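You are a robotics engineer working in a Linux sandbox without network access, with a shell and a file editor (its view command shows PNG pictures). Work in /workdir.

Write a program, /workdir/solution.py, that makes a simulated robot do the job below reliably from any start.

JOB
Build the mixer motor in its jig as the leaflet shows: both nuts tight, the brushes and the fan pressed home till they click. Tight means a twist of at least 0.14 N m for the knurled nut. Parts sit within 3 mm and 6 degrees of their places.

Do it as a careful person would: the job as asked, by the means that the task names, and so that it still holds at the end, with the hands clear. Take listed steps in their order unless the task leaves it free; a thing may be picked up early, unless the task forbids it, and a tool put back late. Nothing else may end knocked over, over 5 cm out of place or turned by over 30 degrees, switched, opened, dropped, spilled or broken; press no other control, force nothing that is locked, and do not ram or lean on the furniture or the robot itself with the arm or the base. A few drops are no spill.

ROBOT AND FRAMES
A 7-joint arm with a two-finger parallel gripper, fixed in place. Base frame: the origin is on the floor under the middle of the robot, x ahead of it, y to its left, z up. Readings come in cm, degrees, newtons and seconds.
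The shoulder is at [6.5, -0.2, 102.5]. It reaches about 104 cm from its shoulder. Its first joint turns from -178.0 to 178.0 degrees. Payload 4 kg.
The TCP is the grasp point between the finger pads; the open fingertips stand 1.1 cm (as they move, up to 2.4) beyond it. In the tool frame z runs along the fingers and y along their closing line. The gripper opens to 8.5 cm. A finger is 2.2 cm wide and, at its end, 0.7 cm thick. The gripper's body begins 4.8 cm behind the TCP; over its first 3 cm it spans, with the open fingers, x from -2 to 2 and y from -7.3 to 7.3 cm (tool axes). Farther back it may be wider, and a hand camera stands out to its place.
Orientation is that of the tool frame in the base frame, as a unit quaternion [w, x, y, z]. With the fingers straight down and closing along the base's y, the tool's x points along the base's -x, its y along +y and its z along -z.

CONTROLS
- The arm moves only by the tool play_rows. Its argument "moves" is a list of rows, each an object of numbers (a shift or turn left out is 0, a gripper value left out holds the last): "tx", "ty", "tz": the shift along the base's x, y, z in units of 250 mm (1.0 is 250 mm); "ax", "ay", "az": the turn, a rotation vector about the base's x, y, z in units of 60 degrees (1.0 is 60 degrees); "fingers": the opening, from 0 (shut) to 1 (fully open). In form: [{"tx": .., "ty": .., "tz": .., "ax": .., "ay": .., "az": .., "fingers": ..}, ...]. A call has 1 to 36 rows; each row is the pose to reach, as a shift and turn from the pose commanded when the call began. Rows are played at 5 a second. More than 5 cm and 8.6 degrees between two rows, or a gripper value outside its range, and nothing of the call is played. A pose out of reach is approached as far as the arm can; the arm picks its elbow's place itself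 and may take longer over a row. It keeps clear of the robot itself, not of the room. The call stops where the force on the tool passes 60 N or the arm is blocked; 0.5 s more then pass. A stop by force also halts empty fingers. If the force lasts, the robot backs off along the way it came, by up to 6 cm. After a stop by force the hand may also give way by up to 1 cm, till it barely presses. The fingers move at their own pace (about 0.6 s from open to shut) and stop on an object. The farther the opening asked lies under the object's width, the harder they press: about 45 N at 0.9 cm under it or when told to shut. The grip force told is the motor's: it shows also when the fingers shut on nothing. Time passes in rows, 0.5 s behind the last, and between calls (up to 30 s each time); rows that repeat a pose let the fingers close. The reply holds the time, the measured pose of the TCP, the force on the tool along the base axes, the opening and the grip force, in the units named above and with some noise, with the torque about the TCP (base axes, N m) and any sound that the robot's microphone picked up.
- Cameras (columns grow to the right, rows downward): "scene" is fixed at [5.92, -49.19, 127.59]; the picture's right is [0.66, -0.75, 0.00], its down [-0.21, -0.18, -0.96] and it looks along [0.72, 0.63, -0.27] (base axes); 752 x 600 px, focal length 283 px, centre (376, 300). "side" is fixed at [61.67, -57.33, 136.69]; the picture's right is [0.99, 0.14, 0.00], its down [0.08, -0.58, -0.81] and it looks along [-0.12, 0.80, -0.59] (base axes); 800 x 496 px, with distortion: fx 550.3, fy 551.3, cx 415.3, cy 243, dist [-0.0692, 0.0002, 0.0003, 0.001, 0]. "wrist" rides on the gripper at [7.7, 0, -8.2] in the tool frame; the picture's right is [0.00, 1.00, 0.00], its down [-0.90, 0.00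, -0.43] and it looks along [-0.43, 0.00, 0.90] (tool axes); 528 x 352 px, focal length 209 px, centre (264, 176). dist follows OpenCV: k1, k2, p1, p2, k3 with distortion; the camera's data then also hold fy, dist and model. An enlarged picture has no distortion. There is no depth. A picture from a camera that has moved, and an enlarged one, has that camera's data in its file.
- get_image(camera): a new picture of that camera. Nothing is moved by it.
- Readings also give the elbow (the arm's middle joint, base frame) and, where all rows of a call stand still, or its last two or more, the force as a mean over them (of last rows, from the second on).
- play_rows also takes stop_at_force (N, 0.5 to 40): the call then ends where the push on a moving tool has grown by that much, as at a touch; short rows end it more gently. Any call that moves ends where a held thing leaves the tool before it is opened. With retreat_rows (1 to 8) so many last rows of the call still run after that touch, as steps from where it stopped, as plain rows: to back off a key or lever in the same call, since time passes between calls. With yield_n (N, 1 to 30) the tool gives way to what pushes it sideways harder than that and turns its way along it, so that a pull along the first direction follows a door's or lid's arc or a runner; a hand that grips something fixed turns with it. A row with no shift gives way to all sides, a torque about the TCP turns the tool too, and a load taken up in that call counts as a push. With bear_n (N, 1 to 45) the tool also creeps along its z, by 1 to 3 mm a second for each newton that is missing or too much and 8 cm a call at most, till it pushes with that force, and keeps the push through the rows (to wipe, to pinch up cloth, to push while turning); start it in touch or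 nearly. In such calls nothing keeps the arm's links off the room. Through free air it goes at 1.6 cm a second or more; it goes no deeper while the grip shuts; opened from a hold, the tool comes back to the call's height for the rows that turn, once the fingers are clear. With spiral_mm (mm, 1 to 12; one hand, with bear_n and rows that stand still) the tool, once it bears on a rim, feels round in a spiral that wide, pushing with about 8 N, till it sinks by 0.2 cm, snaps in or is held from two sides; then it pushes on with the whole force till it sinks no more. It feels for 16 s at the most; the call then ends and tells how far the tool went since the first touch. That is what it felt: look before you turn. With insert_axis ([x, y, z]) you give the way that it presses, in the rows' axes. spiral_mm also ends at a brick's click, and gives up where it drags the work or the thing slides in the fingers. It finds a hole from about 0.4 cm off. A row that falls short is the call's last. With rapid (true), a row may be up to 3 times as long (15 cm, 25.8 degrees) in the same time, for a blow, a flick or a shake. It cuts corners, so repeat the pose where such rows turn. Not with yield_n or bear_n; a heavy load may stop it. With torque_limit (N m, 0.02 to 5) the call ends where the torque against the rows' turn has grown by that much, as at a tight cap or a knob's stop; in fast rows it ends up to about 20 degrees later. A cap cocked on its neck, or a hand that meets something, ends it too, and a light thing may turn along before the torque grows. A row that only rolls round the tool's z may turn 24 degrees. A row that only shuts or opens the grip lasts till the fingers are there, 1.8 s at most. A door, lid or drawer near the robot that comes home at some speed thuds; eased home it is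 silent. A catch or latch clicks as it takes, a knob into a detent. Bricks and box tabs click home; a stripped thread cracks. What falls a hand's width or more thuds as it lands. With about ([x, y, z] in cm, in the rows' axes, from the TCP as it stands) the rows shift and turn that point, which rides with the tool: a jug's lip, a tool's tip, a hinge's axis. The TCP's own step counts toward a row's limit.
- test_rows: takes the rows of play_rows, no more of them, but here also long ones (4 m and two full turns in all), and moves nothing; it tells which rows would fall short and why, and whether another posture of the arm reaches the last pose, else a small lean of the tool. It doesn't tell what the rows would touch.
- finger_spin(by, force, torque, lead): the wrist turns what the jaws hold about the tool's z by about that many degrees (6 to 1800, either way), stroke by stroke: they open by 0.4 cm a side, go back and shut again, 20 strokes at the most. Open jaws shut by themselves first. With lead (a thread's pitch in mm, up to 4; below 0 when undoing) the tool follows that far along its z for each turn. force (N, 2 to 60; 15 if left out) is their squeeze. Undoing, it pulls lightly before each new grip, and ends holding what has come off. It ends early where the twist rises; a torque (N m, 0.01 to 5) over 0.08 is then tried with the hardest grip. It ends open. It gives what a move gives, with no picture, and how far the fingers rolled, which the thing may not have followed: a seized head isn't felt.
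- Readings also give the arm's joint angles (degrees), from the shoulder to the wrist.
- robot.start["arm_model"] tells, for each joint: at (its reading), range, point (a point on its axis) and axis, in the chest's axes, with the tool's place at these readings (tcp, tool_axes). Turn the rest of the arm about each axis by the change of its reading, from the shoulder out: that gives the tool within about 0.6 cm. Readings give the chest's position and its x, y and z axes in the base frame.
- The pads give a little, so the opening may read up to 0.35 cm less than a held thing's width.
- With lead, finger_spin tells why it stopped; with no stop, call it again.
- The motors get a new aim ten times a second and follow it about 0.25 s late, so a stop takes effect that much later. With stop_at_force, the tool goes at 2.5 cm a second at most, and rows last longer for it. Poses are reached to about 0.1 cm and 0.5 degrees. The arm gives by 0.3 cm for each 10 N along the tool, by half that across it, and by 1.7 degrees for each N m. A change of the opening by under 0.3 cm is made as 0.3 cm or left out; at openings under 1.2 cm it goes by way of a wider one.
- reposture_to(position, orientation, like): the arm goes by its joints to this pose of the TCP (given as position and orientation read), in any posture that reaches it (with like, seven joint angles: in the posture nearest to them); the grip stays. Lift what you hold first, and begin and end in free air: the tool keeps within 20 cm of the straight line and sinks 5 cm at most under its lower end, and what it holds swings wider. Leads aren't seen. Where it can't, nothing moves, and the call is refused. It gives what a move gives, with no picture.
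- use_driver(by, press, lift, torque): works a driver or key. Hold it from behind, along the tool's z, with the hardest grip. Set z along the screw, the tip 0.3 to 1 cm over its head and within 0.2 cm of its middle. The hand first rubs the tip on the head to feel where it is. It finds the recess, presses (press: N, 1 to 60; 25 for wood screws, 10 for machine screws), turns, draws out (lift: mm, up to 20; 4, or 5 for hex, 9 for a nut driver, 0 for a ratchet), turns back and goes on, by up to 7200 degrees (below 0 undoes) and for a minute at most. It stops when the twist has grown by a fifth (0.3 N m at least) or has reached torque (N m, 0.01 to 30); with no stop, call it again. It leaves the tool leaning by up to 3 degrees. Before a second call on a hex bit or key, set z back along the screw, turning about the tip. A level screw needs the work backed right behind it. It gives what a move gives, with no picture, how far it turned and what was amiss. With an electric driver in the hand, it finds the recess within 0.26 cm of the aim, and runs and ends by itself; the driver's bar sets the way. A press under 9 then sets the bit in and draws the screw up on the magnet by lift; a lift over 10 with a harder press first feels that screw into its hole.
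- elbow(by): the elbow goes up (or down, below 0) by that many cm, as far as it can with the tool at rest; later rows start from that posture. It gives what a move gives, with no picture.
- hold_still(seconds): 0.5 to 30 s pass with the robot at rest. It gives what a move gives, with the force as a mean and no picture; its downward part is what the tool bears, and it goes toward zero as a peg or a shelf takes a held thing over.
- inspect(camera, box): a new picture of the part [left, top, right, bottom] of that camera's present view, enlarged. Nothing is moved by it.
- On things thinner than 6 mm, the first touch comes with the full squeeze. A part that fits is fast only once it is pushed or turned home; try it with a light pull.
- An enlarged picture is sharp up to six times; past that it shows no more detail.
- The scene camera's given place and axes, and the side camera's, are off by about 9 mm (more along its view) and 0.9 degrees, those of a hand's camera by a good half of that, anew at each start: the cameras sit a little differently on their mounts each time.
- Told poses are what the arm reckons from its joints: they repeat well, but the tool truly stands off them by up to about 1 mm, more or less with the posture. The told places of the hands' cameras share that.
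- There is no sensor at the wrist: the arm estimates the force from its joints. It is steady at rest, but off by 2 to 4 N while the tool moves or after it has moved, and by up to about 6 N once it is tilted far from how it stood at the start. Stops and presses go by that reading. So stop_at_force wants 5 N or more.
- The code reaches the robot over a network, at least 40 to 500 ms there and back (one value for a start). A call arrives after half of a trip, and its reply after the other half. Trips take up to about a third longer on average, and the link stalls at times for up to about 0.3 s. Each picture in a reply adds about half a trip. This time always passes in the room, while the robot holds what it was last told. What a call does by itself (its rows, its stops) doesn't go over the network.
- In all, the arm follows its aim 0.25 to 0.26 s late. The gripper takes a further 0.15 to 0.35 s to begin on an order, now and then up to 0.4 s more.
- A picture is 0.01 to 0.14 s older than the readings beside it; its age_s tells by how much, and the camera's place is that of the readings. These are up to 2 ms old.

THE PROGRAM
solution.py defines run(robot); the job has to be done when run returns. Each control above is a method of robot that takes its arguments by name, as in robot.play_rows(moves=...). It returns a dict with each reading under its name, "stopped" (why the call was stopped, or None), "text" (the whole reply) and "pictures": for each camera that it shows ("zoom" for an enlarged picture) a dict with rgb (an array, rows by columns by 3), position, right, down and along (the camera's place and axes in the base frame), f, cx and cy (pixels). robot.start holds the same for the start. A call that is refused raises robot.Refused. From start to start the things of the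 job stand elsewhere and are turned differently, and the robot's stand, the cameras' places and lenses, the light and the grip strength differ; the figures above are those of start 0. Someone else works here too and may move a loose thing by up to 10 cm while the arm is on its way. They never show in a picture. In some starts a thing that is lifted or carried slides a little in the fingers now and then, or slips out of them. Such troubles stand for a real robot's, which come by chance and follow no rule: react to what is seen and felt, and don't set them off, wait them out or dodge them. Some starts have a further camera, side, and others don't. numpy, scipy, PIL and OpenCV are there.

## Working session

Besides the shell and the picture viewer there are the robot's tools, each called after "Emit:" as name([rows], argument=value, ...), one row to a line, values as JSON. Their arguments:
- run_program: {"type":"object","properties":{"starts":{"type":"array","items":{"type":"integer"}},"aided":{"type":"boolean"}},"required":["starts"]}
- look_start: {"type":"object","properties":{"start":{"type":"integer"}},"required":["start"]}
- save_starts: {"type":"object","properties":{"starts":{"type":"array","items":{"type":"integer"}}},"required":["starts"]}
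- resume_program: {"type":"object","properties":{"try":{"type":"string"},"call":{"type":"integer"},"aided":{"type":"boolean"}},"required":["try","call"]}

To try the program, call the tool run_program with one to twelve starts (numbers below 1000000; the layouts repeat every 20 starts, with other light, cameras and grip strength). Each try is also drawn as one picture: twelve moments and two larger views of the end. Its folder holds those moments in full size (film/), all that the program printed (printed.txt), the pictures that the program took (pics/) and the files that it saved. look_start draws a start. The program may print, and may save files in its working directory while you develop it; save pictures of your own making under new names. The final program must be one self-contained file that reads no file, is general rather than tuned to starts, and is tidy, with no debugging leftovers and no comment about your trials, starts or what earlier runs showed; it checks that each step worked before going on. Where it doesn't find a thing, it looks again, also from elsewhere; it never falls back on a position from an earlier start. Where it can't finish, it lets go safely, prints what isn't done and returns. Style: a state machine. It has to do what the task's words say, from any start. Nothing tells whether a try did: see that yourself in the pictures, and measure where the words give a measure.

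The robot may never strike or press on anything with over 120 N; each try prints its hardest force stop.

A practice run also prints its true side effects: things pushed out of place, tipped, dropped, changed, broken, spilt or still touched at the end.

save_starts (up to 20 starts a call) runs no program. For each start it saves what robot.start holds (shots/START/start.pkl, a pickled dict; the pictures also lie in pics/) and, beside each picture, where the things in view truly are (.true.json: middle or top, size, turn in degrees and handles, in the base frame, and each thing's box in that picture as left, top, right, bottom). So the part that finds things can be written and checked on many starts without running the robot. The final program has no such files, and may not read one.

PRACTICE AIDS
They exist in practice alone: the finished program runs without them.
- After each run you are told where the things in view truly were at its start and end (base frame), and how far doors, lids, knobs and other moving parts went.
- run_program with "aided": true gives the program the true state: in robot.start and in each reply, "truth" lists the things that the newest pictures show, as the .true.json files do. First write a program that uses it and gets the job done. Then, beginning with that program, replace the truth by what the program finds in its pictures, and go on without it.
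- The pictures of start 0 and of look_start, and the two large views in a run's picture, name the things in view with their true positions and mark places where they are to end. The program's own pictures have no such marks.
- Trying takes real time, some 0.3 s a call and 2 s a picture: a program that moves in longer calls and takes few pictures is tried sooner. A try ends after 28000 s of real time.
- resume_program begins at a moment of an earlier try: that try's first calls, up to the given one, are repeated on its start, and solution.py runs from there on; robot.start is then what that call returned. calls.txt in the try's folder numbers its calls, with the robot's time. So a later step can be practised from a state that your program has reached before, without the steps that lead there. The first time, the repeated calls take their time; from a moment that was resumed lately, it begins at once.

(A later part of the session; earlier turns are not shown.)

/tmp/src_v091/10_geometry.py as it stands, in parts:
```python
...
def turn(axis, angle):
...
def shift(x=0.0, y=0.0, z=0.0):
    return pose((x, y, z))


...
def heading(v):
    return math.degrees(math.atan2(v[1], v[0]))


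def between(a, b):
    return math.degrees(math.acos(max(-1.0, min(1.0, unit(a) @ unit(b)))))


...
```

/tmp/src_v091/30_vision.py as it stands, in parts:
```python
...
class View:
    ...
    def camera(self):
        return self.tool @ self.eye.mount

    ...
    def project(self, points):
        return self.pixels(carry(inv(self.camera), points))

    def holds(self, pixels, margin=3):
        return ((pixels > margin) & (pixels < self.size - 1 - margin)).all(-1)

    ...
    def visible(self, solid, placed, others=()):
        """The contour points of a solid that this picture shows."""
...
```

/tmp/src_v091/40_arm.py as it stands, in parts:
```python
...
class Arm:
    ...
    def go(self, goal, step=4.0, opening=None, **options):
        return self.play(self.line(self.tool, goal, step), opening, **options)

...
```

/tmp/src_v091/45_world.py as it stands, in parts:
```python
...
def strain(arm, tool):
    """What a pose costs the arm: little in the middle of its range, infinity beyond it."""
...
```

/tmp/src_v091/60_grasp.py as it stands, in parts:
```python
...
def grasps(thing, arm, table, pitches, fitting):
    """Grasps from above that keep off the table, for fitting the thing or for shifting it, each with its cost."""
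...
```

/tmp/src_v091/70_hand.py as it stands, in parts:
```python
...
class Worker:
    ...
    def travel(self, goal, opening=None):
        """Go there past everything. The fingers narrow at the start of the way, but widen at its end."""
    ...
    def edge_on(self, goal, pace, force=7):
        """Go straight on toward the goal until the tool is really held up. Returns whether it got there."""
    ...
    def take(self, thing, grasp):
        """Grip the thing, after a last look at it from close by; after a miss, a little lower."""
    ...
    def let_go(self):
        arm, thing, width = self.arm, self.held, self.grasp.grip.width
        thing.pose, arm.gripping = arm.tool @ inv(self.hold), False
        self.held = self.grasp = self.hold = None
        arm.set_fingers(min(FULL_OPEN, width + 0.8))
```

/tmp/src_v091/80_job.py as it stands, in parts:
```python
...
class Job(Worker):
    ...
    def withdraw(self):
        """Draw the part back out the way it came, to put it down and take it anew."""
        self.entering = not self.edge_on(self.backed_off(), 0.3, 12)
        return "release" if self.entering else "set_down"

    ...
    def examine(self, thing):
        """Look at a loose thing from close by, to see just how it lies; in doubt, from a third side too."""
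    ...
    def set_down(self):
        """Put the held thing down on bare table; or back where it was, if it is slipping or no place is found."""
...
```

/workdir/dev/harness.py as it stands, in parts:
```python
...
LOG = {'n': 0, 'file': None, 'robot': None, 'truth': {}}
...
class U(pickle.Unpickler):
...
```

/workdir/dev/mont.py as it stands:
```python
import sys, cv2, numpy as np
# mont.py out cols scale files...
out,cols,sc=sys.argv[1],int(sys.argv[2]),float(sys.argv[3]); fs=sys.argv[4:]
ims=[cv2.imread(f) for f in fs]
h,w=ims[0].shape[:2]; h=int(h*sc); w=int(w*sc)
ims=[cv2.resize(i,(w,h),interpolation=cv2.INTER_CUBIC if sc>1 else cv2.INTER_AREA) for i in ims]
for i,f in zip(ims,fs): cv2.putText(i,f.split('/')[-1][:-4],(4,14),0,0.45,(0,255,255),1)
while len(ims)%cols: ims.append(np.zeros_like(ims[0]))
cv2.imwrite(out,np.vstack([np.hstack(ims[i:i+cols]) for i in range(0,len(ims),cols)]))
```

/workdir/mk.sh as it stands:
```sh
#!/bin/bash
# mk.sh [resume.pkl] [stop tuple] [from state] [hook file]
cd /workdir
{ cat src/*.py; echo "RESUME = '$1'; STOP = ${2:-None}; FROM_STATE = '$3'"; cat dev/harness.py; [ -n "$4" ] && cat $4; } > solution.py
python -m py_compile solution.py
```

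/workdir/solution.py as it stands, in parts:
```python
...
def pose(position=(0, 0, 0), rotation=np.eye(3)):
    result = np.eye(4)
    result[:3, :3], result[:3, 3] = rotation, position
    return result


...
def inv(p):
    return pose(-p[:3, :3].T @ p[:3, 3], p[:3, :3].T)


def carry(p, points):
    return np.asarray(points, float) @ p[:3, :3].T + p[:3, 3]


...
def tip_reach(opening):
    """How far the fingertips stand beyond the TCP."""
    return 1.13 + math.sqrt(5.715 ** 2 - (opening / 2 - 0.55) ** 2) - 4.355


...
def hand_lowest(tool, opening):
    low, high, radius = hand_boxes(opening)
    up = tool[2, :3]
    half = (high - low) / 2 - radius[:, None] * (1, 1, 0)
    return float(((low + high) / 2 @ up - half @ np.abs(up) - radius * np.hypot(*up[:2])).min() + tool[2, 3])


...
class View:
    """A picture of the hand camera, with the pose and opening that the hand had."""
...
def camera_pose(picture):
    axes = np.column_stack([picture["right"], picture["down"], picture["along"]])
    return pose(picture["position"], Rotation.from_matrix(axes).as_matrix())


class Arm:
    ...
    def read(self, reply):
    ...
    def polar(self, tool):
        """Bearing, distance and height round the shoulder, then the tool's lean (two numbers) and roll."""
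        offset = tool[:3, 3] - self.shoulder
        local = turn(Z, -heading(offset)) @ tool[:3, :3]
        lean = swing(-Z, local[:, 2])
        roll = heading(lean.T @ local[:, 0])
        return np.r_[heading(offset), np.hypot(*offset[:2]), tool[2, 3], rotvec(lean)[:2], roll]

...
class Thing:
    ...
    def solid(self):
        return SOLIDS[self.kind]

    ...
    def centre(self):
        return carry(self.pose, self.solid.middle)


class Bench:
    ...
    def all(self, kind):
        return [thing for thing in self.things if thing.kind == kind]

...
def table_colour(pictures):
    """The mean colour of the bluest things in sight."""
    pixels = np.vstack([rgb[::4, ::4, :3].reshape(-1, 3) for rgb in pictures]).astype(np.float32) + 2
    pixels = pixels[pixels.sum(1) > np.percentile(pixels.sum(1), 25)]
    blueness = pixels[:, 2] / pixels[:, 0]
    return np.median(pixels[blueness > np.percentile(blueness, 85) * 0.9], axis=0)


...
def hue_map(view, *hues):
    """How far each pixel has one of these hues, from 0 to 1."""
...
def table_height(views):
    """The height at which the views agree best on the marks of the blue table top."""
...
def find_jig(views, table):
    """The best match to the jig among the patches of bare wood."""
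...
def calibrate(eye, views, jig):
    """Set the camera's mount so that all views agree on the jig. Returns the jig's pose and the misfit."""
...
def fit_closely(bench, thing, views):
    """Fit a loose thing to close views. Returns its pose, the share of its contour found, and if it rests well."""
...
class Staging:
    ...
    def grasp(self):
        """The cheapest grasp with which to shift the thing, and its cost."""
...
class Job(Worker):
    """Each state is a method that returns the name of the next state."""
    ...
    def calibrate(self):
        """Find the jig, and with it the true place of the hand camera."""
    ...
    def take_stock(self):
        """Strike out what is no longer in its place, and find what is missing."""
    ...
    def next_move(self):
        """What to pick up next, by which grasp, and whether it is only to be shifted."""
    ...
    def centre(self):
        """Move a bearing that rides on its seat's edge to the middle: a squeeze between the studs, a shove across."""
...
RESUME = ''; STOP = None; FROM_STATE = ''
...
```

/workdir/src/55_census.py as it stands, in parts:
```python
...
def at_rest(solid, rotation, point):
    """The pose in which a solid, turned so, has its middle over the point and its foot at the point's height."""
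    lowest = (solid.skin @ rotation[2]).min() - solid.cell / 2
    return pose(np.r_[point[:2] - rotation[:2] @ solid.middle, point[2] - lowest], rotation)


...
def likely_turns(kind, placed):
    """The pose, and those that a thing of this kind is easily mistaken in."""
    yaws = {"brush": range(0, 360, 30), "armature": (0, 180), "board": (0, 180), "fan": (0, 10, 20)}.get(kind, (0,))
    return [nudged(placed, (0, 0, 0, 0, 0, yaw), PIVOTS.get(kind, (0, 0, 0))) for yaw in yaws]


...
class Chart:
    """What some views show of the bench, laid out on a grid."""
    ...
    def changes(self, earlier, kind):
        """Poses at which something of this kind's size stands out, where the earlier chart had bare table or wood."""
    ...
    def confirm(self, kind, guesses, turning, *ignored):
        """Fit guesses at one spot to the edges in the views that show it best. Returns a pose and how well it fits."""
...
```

```bash
cd /workdir && ls shots | head -30 | tr '\n' ' '; cat > dev/replica.py <<'EOF'
import json, glob, re, sys, time
exec(open('/workdir/solution.py').read())
from PIL import Image
np.set_printoptions(precision=2, suppress=True, linewidth=200)
def note(what, *a, **kw):
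    if what == 'census' and VERBOSE and kw['found']: print('   ', [(t.kind, round(s, 2), t.centre.round(1).tolist()) for s, t in kw['found'][:5]])
VERBOSE = False
class Replica:
    def __init__(self, run):
        d = '/workdir/runs/' + run
        calls = [int(l.split()[0]) for l in open(d + '/calls.txt') if l.split()[-1] == 'inspect']
        self.pics = dict(zip(calls, sorted(glob.glob(d + '/pics/*_zoom.png'), key=lambda f: int(os.path.basename(f).split('_')[0]))))
        class R: start = pickle.load(open(sorted(glob.glob('/workdir/shots/*/start.pkl'))[0], 'rb')); Refused = KeyError
        self.job = Job(R())
    def views(self, lo, hi):
        out = []
        for c, f in self.pics.items():
            if lo <= c <= hi:
                z = json.load(open(f[:-3] + 'json')); z = z.get('camera', z); z['rgb'] = np.array(Image.open(f))
                out.append(View(z, camera_pose(z) @ inv(self.job.arm.eye.told), 8.5, self.job.arm.eye))
        return out
    def begin(self, last_survey, last_cal):
        job = self.job; views = self.views(0, last_survey)
        job.arm.eye.table = table_colour([v.rgb for v in views[:8]])
        job.views = [v for v in views if hue_map(v, 'table').mean() > 0.02]
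        placed = find_jig(job.views, table_height(job.views))
        job.jig = Thing('jig', calibrate(job.arm.eye, self.views(last_survey + 1, last_cal), placed)[0])
        job.bench = Bench(job.jig.pose[2, 3]); job.bench.things.append(job.jig); job.searches = 2
        job.take_stock()
        return job
EOF
cat > /tmp/t23.py <<'EOF'
exec(open('/workdir/dev/replica.py').read())
r = Replica('091_start417'); job = r.begin(58, 81); bench = job.bench
print([(t.kind, t.centre.round(1).tolist()) for t in bench.things])
lb = bench.all('lower bracket')[0]; lb.pose = job.frame; lb.fitted = True; job.done.append(lb)
bench.things.remove(min(bench.all('bearing'), key=lambda t: t.centre[0]))
VERBOSE = True
for lo, hi, close in ((199, 253, (255, 257)), (318, 371, (373, 375))):
    job.views = [v for v in r.views(lo, hi) if hue_map(v, 'table').mean() > 0.02]; t = time.time(); job.take_stock(); print('stock %.0fs' % (time.time() - t))
    thing = bench.things[-1]
    t = time.time(); placed, share, flat = fit_closely(bench, thing, r.views(*close))
    print('fit', carry(placed, thing.solid.middle), placed[:3, 2], round(share, 2), flat, '%.0fs' % (time.time() - t))
    thing.pose, thing.flat, thing.examined = placed, flat, True; job.part = thing
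    t = time.time(); th, grasp, staging = job.next_move()
    print('move', th.kind, grasp.pitch, grasp.hold[:3, 3], staging, job.arm.polar(th.pose @ grasp.hold), 'pinch', carry(inv(grasp.hold), (0, 0, 0.35)), 'tip', tip_reach(2.2), 'drop', -hand_lowest(grasp.hold, 3.0), '%.0fs' % (time.time() - t))
    bench.things.remove(thing)
EOF
python /tmp/t23.py
```

```text
0 1 10 11 12 13 14 15 16 17 18 19 2 3 335 337 4 5 6 7 8 9 [('jig', [38.7, 45.8, 72.9]), ('leaflet', [56.2, 80.4, 85.1]), ('board', [51.3, 29.0, 72.7]), ('block', [21.7, 71.2, 73.2]), ('armature', [32.1, 81.8, 73.3]), ('field coil', [8.1, 75.0, 75.2]), ('lower bracket', [24.7, 54.6, 80.5]), ('upper bracket', [48.1, 49.4, 73.9]), ('air baffle', [43.1, 67.2, 72.8]), ('fan', [72.3, 29.0, 72.8]), ('sleeve', [71.3, 54.8, 74.1]), ('nut', [70.5, 22.4, 72.8]), ('sleeve', [38.1, 36.2, 74.1]), ('nut', [57.5, 21.6, 74.0]), ('bearing', [50.1, 36.0, 73.5]), ('bearing', [53.9, 31.2, 73.7]), ('brush', [61.8, 43.4, 72.7]), ('brush', [56.1, 45.4, 72.5])]
    [('bearing', np.float64(0.78), [57.5, 40.8, 72.7]), ('bearing', np.float64(0.67), [70.7, 65.3, 72.7]), ('bearing', np.float64(0.66), [50.1, 35.8, 73.3]), ('bearing', np.float64(0.61), [45.9, 47.6, 73.5]), ('bearing', np.float64(0.58), [42.3, 38.3, 73.1])]
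stock 9s
fit [57.48 40.89 73.06] [-0.07 -1.    0.  ] 0.56 False 1s
move bearing 60 [-1.67 -0.01  2.2 ] True [  37.25   64.5    74.73   22.61  -19.72 -131.09] pinch [-0.76  0.    2.37] tip 2.463472993695232 drop -0.04031763664380028 35s
    [('bearing', np.float64(0.79), [57.3, 40.8, 72.7]), ('bearing', np.float64(0.66), [50.1, 35.8, 73.3]), ('bearing', np.float64(0.65), [68.6, 61.8, 73.5]), ('bearing', np.float64(0.6), [51.6, 48.3, 72.7]), ('bearing', np.float64(0.56), [71.3, 68.4, 73.5])]
stock 8s
fit [57.45 40.89 73.06] [-0.06 -1.    0.  ] 0.58 False 1s
move bearing 60 [-1.67  0.    2.2 ] True [  37.25   64.48   74.73   22.74  -19.57 -130.71] pinch [-0.76  0.    2.37] tip 2.463472993695232 drop -0.04088873057143516 35s
```

```bash
cd /workdir && cat > /tmp/h3.py <<'EOF'
def hook(job, state):
    arm, thing = job.arm, job.part
    job.withdraw(); job.set_down(); job.examine(thing)
    out = heading(thing.centre - arm.shoulder)
    cands = [g for c, g in grasps(thing, arm, job.bench.height, (60,), False)]
    g = min(cands, key=lambda g: abs(arm.polar(thing.pose @ g.hold)[5] + 60) / 30 + abs(carry(inv(g.hold), (0, 0, 0.42))[0] + 0.7) * 10)
    job.take(thing, g); arm.go(shift(z=4) @ arm.tool, 0.7)
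    flat = arm.tool @ inv(job.hold)
    goals = [at_rest(thing.solid, turn(Z, yaw) @ turn(arm.tool[:3, 1], a) @ flat[:3, :3], np.r_[thing.centre[:2], job.bench.height]) @ job.hold for a in (90, -90) for yaw in (0, 30, -30)]
    goal = min(goals, key=lambda t: t[2, 2] * 10 + strain(arm, t))
    goal = shift(z=max(0.0, job.bench.height + 0.1 - hand_lowest(goal, 2.2))) @ goal
    job.travel(shift(z=3) @ goal); job.edge_on(goal, 0.2); job.let_go(); arm.go(arm.tool @ shift(z=-4.5), 0.8)
    job.bench.things.remove(thing)
    return 'survey'
PATIENCE = 4
EOF
./mk.sh "077_start403/s0163_1_insert.pkl" 1 "" /tmp/h3.py
```

```text
(no output)
```

Emit:
resume_program(try="077_start403", call=163, aided=false)

```text
start 403: the program ran to its end; ended at 626 s after 139 calls; force stops 0; side effects: none; picture: runs/092_start403/film.png
truly, at the start (base frame, cm): lower bracket middle [20.1, 60.5, 80.3], turned -160.0 degrees; sealed bearing middle [46.5, 38.8, 73.7], turned -45.0 degrees; mixer armature middle [37.5, 59.9, 73.8], turned 75.0 degrees; air baffle middle [5.9, 68.6, 72.8], turned -45.0 degrees; field coil middle [43.4, 67.3, 75.6], turned 142.0 degrees; upper bracket middle [42.4, 52.0, 73.7], turned -149.0 degrees; sealed bearing middle [50.8, 34.5, 73.7], turned -45.0 degrees; spacer sleeve middle [19.5, 50.3, 74.1], turned -149.0 degrees; spacer sleeve middle [33.4, 36.5, 74.1], turned -144.0 degrees; knurled nut middle [24.2, 49.5, 72.8], turned -159.0 degrees; carbon brush middle [59.4, 37.2, 72.7], turned -50.0 degrees; knurled nut middle [62.6, 46.0, 72.8], turned -173.0 degrees; carbon brush middle [66.2, 43.6, 72.7], turned -30.0 degrees; cooling fan middle [56.3, 18.0, 72.8], turned -105.0 degrees; drilled block middle [18.2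, 74.8, 73.2], turned -45.0 degrees
truly, at the end (base frame, cm): lower bracket middle [35.2, 49.4, 81.3], turned 135.0 degrees; sealed bearing middle [23.0, 58.9, 73.1], turned -105.0 degrees; mixer armature middle [37.5, 59.9, 73.8], turned 75.0 degrees; air baffle middle [5.9, 68.6, 72.8], turned -45.0 degrees; field coil middle [43.4, 67.3, 75.6], turned 142.0 degrees; upper bracket middle [68.0, 22.5, 73.7], turned -150.0 degrees; sealed bearing middle [50.8, 34.5, 73.7], turned -45.0 degrees; spacer sleeve middle [19.5, 50.3, 74.1], turned -149.0 degrees; spacer sleeve middle [33.4, 36.5, 74.1], turned -144.0 degrees; knurled nut middle [24.2, 49.5, 72.8], turned -159.0 degrees; carbon brush middle [59.4, 37.2, 72.7], turned -50.0 degrees; knurled nut middle [62.6, 46.0, 72.8], turned -173.0 degrees; carbon brush middle [66.2, 43.6, 72.7], turned -30.0 degrees; cooling fan middle [56.3, 18.0, 72.8], turned -105.0 degrees
done 1 None the bearing is no longer there
```

```bash
cd /workdir && grep -v "push short\|anchor" runs/092_start403/log.txt | cut -c1-150 | head -70
```

```text
[165] in hand bearing share 0.73 at [35.19 49.4  76.68] moved [-0.08 -0.02  1.01] rot [ 0.1  -0.04  0.01] by=0.02 slid=[-0.02  0.   -0.01] turn=[ 0.  
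[165] set down back=False at=[22.71 58.88 74.73] polar=[ 74.15  61.23  74.73  -7.86 -38.63 -11.52]
[168] in hand bearing share 0.73 at [23.13 59.57 75.33] moved [-12.07  10.19  -1.36] rot [-0.41  0.54 17.59] by=0.02 slid=[ 0.02 -0.01  0.01] turn=[-0
[172] in hand bearing share 0.75 at [23.1  59.62 72.27] moved [-0.04  0.04 -3.04] rot [-0.08 -0.01 -0.14] by=0.01 slid=[-0.01  0.    0.  ] turn=[-0.  
[179] located bearing share 0.48 at [23.06 59.6  72.35] moved [-0.04 -0.01  0.03] rot [ 0.37 -0.28  3.84] flat=True
[182] pre-grasp bearing share 0.57 at [23.07 59.57 72.35] moved [ 0.01 -0.02 -0.  ] rot [-0.01  0.03  0.  ] 
[187] closed width=2.20 want=2.20 force=[-0.7 -0.4 -0.5] err=[-0.01  0.08  0.02]
[188] in hand bearing share 0.71 at [23.11 59.69 72.34] moved [ 0.04  0.11 -0.  ] rot [-0.04  0.1  -0.01] by=0.08 slid=[0.04 0.   0.07] turn=[-0.01 -0
[193] == survey lower bearing t=56
[250] == take_stock lower bearing t=95
[250] stock arma99.0 bear99.0 missing []
[250] == choose lower bearing t=110
[257] located bearing share 0.55 at [36.79 58.81 74.62] moved [-0.21 -1.19  1.11] rot [ 26.52  25.57 169.57] flat=False
[257] == plan lower bearing t=136
[257] grasp kind=bearing staging=True pitch=70 hold=[-0.74 -0.18  1.45] polar=[  62.21   65.66   75.71   -0.09    0.38 -166.34]
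[257] == pick lower bearing t=144
[260] pre-grasp bearing share 0.14 at [36.83 58.79 74.62] moved [ 0.04 -0.01  0.  ] rot [-0.01  0.    0.  ] 
[260] TROUBLE in pick: the bearing is no longer there 
[260] == recover lower bearing t=153
[260] == choose lower bearing t=153
[268] located bearing share 0.41 at [36.15 58.98 74.71] moved [-0.64  0.18  0.1 ] rot [ 4.21  1.88 -1.24] flat=False
[268] == plan lower bearing t=175
[268] grasp kind=bearing staging=True pitch=-70 hold=[-1.19 -0.36  0.13] polar=[63.03 66.82 75.84  0.7  -3.15 12.56]
[268] == pick lower bearing t=182
[270] pre-grasp bearing share 0.20 at [36.15 58.86 74.72] moved [ 0.   -0.12  0.  ] rot [-0.02  0.   -0.02] 
[270] TROUBLE in pick: the bearing is no longer there 
[270] == recover lower bearing t=190
[270] == choose lower bearing t=190
[279] located bearing share 0.43 at [36.2  58.98 74.64] moved [ 0.05 -0.01 -0.08] rot [-1.01  1.53 -0.23] flat=False
[279] == plan lower bearing t=213
[279] grasp kind=bearing staging=True pitch=-50 hold=[-1.38 -0.08  0.43] polar=[ 62.65  66.69  75.93  16.54 -19.29   5.65]
[279] == pick lower bearing t=220
[281] pre-grasp bearing share 0.33 at [36.13 59.01 74.64] moved [-0.07  0.04  0.  ] rot [-0.06  0.02  0.07] 
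[281] TROUBLE in pick: the bearing is no longer there 
[281] == recover lower bearing t=229
[281] == choose lower bearing t=229
[289] located bearing share 0.44 at [37.33 58.66 74.61] moved [ 1.13 -0.31 -0.03] rot [-0.33  0.09  0.02] flat=False
[289] == plan lower bearing t=252
[289] grasp kind=bearing staging=True pitch=-70 hold=[-1.24 -0.07  0.13] polar=[61.75 67.18 75.67 14.18  1.35  9.06]
[289] == pick lower bearing t=261
[291] pre-grasp bearing share 0.25 at [37.38 58.6  74.61] moved [ 0.05 -0.06  0.  ] rot [0.   0.   0.02] 
[291] TROUBLE in pick: the bearing is no longer there 
[291] == recover lower bearing t=270
[291] == choose lower bearing t=270
[299] located bearing share 0.44 at [36.19 58.97 74.66] moved [-1.14  0.3   0.05] rot [-0.91 -7.11  2.35] flat=False
[299] == plan lower bearing t=291
[299] grasp kind=bearing staging=True pitch=-80 hold=[-1.05 -0.51 -0.08] polar=[ 63.28  66.93  75.61 -15.99   3.73  16.12]
[299] == pick lower bearing t=297
[301] pre-grasp bearing share 0.19 at [36.28 58.96 74.66] moved [ 0.09 -0.    0.  ] rot [-0.    0.   -0.01] 
[301] TROUBLE in pick: the bearing is no longer there 
[301] == leave lower bearing t=304
```

```bash
cd /workdir && ./mk.sh && cat > /tmp/t24.py <<'EOF'
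exec(open('/workdir/dev/replica.py').read())
class R: calls=0; start={}
LOG['robot']=R(); RESUME='077_start403/x'; VERBOSE=True
job,state,_=U(open('runs/092_start403/s0250_1_take_stock.pkl','rb')).load()
a=job.bench.all('armature')[0]; print(a.centre, a.pose[:3,2], a.examined)
chart=Chart(job.bench, job.views, job.jig.centre, 62)
p,s=chart.confirm(a.kind, likely_turns(a.kind, a.pose), False, a); print('confirm', carry(p,a.solid.middle), p[:3,2], s)
job.take_stock()
a=job.bench.all('armature')[0]; print(a.centre, a.pose[:3,2])
print('changes', [g[:3,3] for g in chart.changes(job.first_chart,'bearing')])
EOF
python /tmp/t24.py; python dev/mont.py /tmp/m1.png 1 0.7 runs/092_start403/n0257_located.jpg runs/092_start403/n0268_located.jpg
```

```text
[73.9  62.4  73.36] [0.63 0.78 0.  ] False
confirm [73.69 62.19 73.16] [0.63 0.78 0.  ] 0.11392324398298928
    [('armature', np.float64(0.44), [73.0, 62.3, 74.2]), ('armature', np.float64(0.36), [35.6, 60.4, 73.4]), ('armature', np.float64(0.35), [72.0, 62.8, 74.0]), ('armature', np.float64(0.29), [72.3, 60.6, 73.8]), ('armature', np.float64(0.24), [33.8, 46.0, 73.4])]
    [('bearing', np.float64(0.65), [37.0, 60.0, 73.5]), ('bearing', np.float64(0.65), [67.4, 52.4, 73.1]), ('bearing', np.float64(0.64), [35.3, 59.0, 73.5]), ('bearing', np.float64(0.64), [37.0, 60.0, 73.5]), ('bearing', np.float64(0.63), [70.1, 56.4, 72.7])]
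[73.02 62.35 74.18] [ 0.75 -0.66  0.  ]
changes [array([33.54, 50.6 , 73.45]), array([36.34, 47.8 , 73.45]), array([68.74, 21.4 , 71.65]), array([66.74, 21.8 , 71.65])]
```

View /tmp/m1.png

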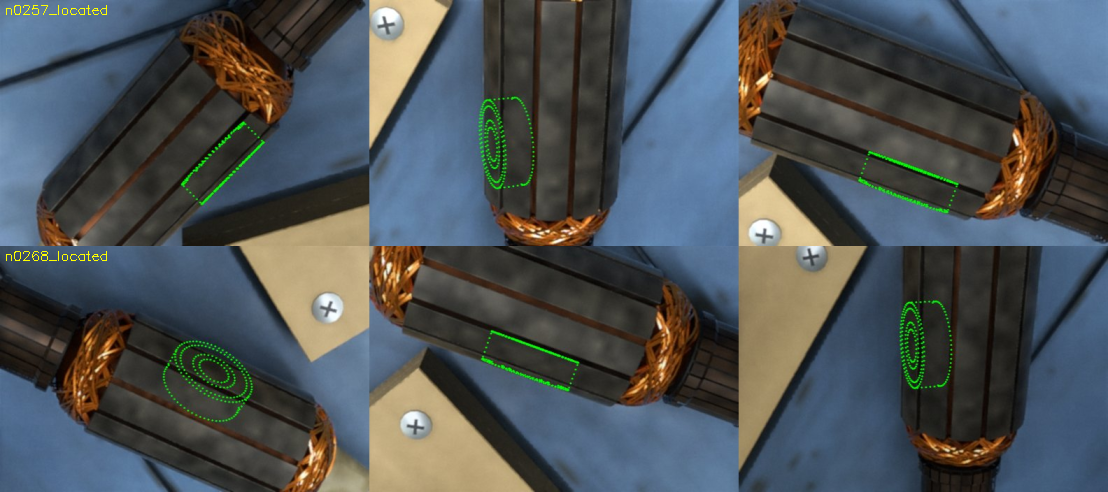

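```bash
cd /workdir && cat src/48_colour.py; cat > /tmp/t25.py <<'EOF'
exec(open('/workdir/dev/replica.py').read())
class R: calls=0; start={}
LOG['robot']=R(); RESUME='077_start403/x'; VERBOSE=True
job,state,_=U(open('runs/092_start403/s0250_1_take_stock.pkl','rb')).load()
print([(t.kind, t.centre.round(1).tolist()) for t in job.bench.things])
ims=[]
for P0 in ((37.5,59.9,73.8),(73.9,62.4,73.4)):
    vs=sorted(job.first_chart.views,key=lambda v: between(v.camera[:3,3]-P0,Z)-90*v.holds(v.project(np.array([P0])),40)[0])[:2]
    for v in vs:
        im=v.rgb.copy()
        for t in job.bench.things:
            for u,w in v.project(carry(t.pose,v.visible(t.solid,t.pose)[:,:3])): cv2.circle(im,(int(u),int(w)),0,(0,255,0),-1)
        ims.append(im)
cv2.imwrite('/tmp/m1.png',np.vstack([np.hstack(ims[:2]),np.hstack(ims[2:])])[...,::-1])
EOF
python /tmp/t25.py
```

```text
# ---------------------------------------------------------------- colours, measured against the table's blue

def ramp(x, start, end):
    return np.clip((x - start) / (end - start), 0, 1)


def table_colour(pictures):
    """The mean colour of the bluest things in sight."""
    pixels = np.vstack([rgb[::4, ::4, :3].reshape(-1, 3) for rgb in pictures]).astype(np.float32) + 2
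    pixels = pixels[pixels.sum(1) > np.percentile(pixels.sum(1), 25)]
    blueness = pixels[:, 2] / pixels[:, 0]
    return np.median(pixels[blueness > np.percentile(blueness, 85) * 0.9], axis=0)


HUES = {
    "table": lambda light, warm, green: ramp(warm, 0.32, 0.18) * ramp(light, -1.2, -0.8),
    "pale": lambda light, warm, green: ramp(warm, 0.2, 0.36) * ramp(warm, 0.85, 0.7) * ramp(light, -0.7, -0.3),
    "dark": lambda light, warm, green: ramp(light - np.clip(warm, 0, 0.4), -0.7, -1.1) * ramp(warm, 1.1, 0.8),
    "wood": lambda light, warm, green: (ramp(warm, 0.7, 0.85) * ramp(warm, 1.4, 1.2)
                                        * ramp(green, 0, 0.03) * ramp(light, -0.8, -0.5)),
    "brown": lambda light, warm, green: ramp(warm, 0.7, 0.85) * ramp(green, 0.04, 0.01) * ramp(green, -0.17, -0.11),
    "red": lambda light, warm, green: ramp(warm, 0.7, 1.0) * ramp(green, -0.1, -0.2),
    "copper": lambda light, warm, green: ramp(warm, 1.1, 1.3) * ramp(green, -0.17, -0.08),
}


def hue_map(view, *hues):
    """How far each pixel has one of these hues, from 0 to 1."""
    rgb = cv2.GaussianBlur(view.rgb, (0, 0), 0.7).astype(np.float32) + 2
    r, g, b = np.moveaxis(np.log(rgb / view.eye.table), -1, 0)
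    light, warm = (r + g + b) / 3, r - b
    table = np.abs(warm) < 0.15
    if table.mean() > 0.05:
        light = light - np.percentile(light[table], 60)
    return np.minimum(sum(HUES[hue](light, warm, g - (r + b) / 2) for hue in hues), 1).astype(np.float32)


def silhouette(view, solid, placed, grow=0.0):
    """The pixels that a solid covers, with a rim of `grow` cm."""
    local = carry(inv(view.camera) @ placed, solid.skin)
    local = local[local[:, 2] > 3]
    pixels = np.round(view.pixels(local)).astype(int)
    mask = np.zeros(view.rgb.shape[:2], np.uint8)
    inside = view.holds(pixels, -1)
    if not inside.any():
        return mask > 0
    mask[pixels[inside, 1], pixels[inside, 0]] = 1
    scale = view.f / local[inside, 2].min()
    bridge = 1.7 * solid.step * scale + 1
    mask = cv2.distanceTransform(1 - mask, cv2.DIST_L2, 3) <= bridge + grow * scale
    return binary_fill_holes(cv2.distanceTransform(mask.astype(np.uint8), cv2.DIST_L2, 3) > bridge)
[('jig', [35.1, 49.4, 72.9]), ('leaflet', [55.6, 72.3, 85.1]), ('board', [48.3, 32.2, 73.0]), ('block', [18.1, 75.0, 73.0]), ('armature', [73.9, 62.4, 73.4]), ('field coil', [43.3, 67.4, 75.4]), ('lower bracket', [35.1, 49.3, 81.4]), ('upper bracket', [68.0, 22.6, 73.7]), ('air baffle', [5.7, 68.6, 73.1]), ('fan', [56.3, 18.0, 72.8]), ('nut', [24.1, 49.6, 73.0]), ('bearing', [50.7, 34.6, 73.8]), ('sleeve', [19.3, 50.4, 74.3]), ('sleeve', [33.3, 36.6, 74.1]), ('nut', [62.5, 46.0, 73.0]), ('brush', [66.1, 43.8, 72.5]), ('brush', [59.3, 37.2, 72.9])]
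```

View /tmp/m1.png

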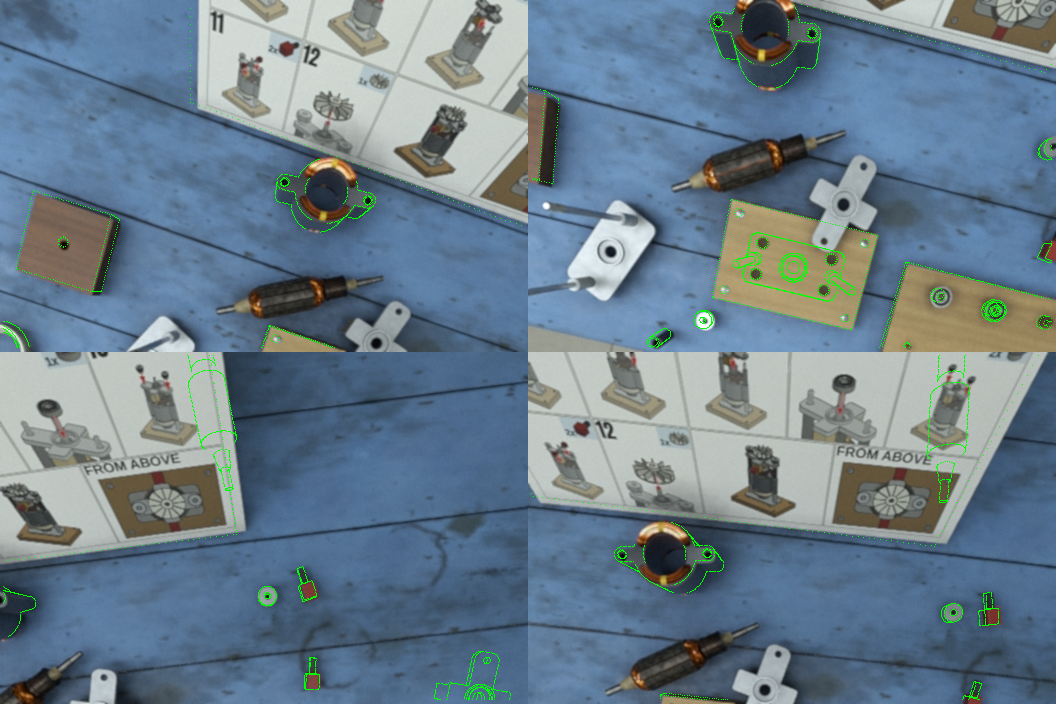

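```bash
cd /workdir; ls; ls src; wc -l src/*; cp /tmp/solution_v091.py solution.py; diff -r src /tmp/src_v091
```

```text
__pycache__
dev
lg
mk.sh
pics
runs
shots
solution.py
src
start0
tr
truth_all.txt
00_head.py
10_geometry.py
20_parts.py
22_models.py
30_vision.py
40_arm.py
45_world.py
48_colour.py
50_survey.py
55_census.py
60_grasp.py
62_staging.py
70_hand.py
80_job.py
90_run.py
    11 src/00_head.py
   254 src/10_geometry.py
    54 src/20_parts.py
    57 src/22_models.py
   207 src/30_vision.py
   203 src/40_arm.py
   141 src/45_world.py
    53 src/48_colour.py
    74 src/50_survey.py
   321 src/55_census.py
   178 src/60_grasp.py
   125 src/62_staging.py
   270 src/70_hand.py
   705 src/80_job.py
    11 src/90_run.py
  2664 total
diff -r src/22_models.py /tmp/src_v091/22_models.py
30,31c30
<     "bearing": [disc(2.2, 0, 0.7), hole(1.9, 0.66, 0.7).shows((1,)), disc(1.2, 0.6, 0.7),
<                 hole(1.9, 0, 0.04).shows((0,)), disc(1.2, 0, 0.1), hole(0.84, 0, 0.7)],
---
>     "bearing": [disc(2.2, 0, 0.7), hole(1.9, 0.66, 0.7).shows((1,)), disc(1.2, 0.6, 0.7), hole(0.84, 0, 0.7)],
diff -r src/55_census.py /tmp/src_v091/55_census.py
20c20
<     "bearing": Kind(2, ("pale", "dark"), [(UPRIGHT, 0)], [(LYING, 180)]),
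---
>     "bearing": Kind(2, ("pale", "dark"), [(UPRIGHT, 0)]),
43c43
<     if kind not in ("bearing", "sleeve", "field coil"):
---
>     if kind not in ("sleeve", "field coil"):
60c60
<         for yaw in np.arange(0, period or 1, 15 if kind in ("bearing", "sleeve") else np.clip(90 / solid.size, 10, 30)):
---
>         for yaw in np.arange(0, period or 1, 15 if kind == "sleeve" else np.clip(90 / solid.size, 10, 30)):
```

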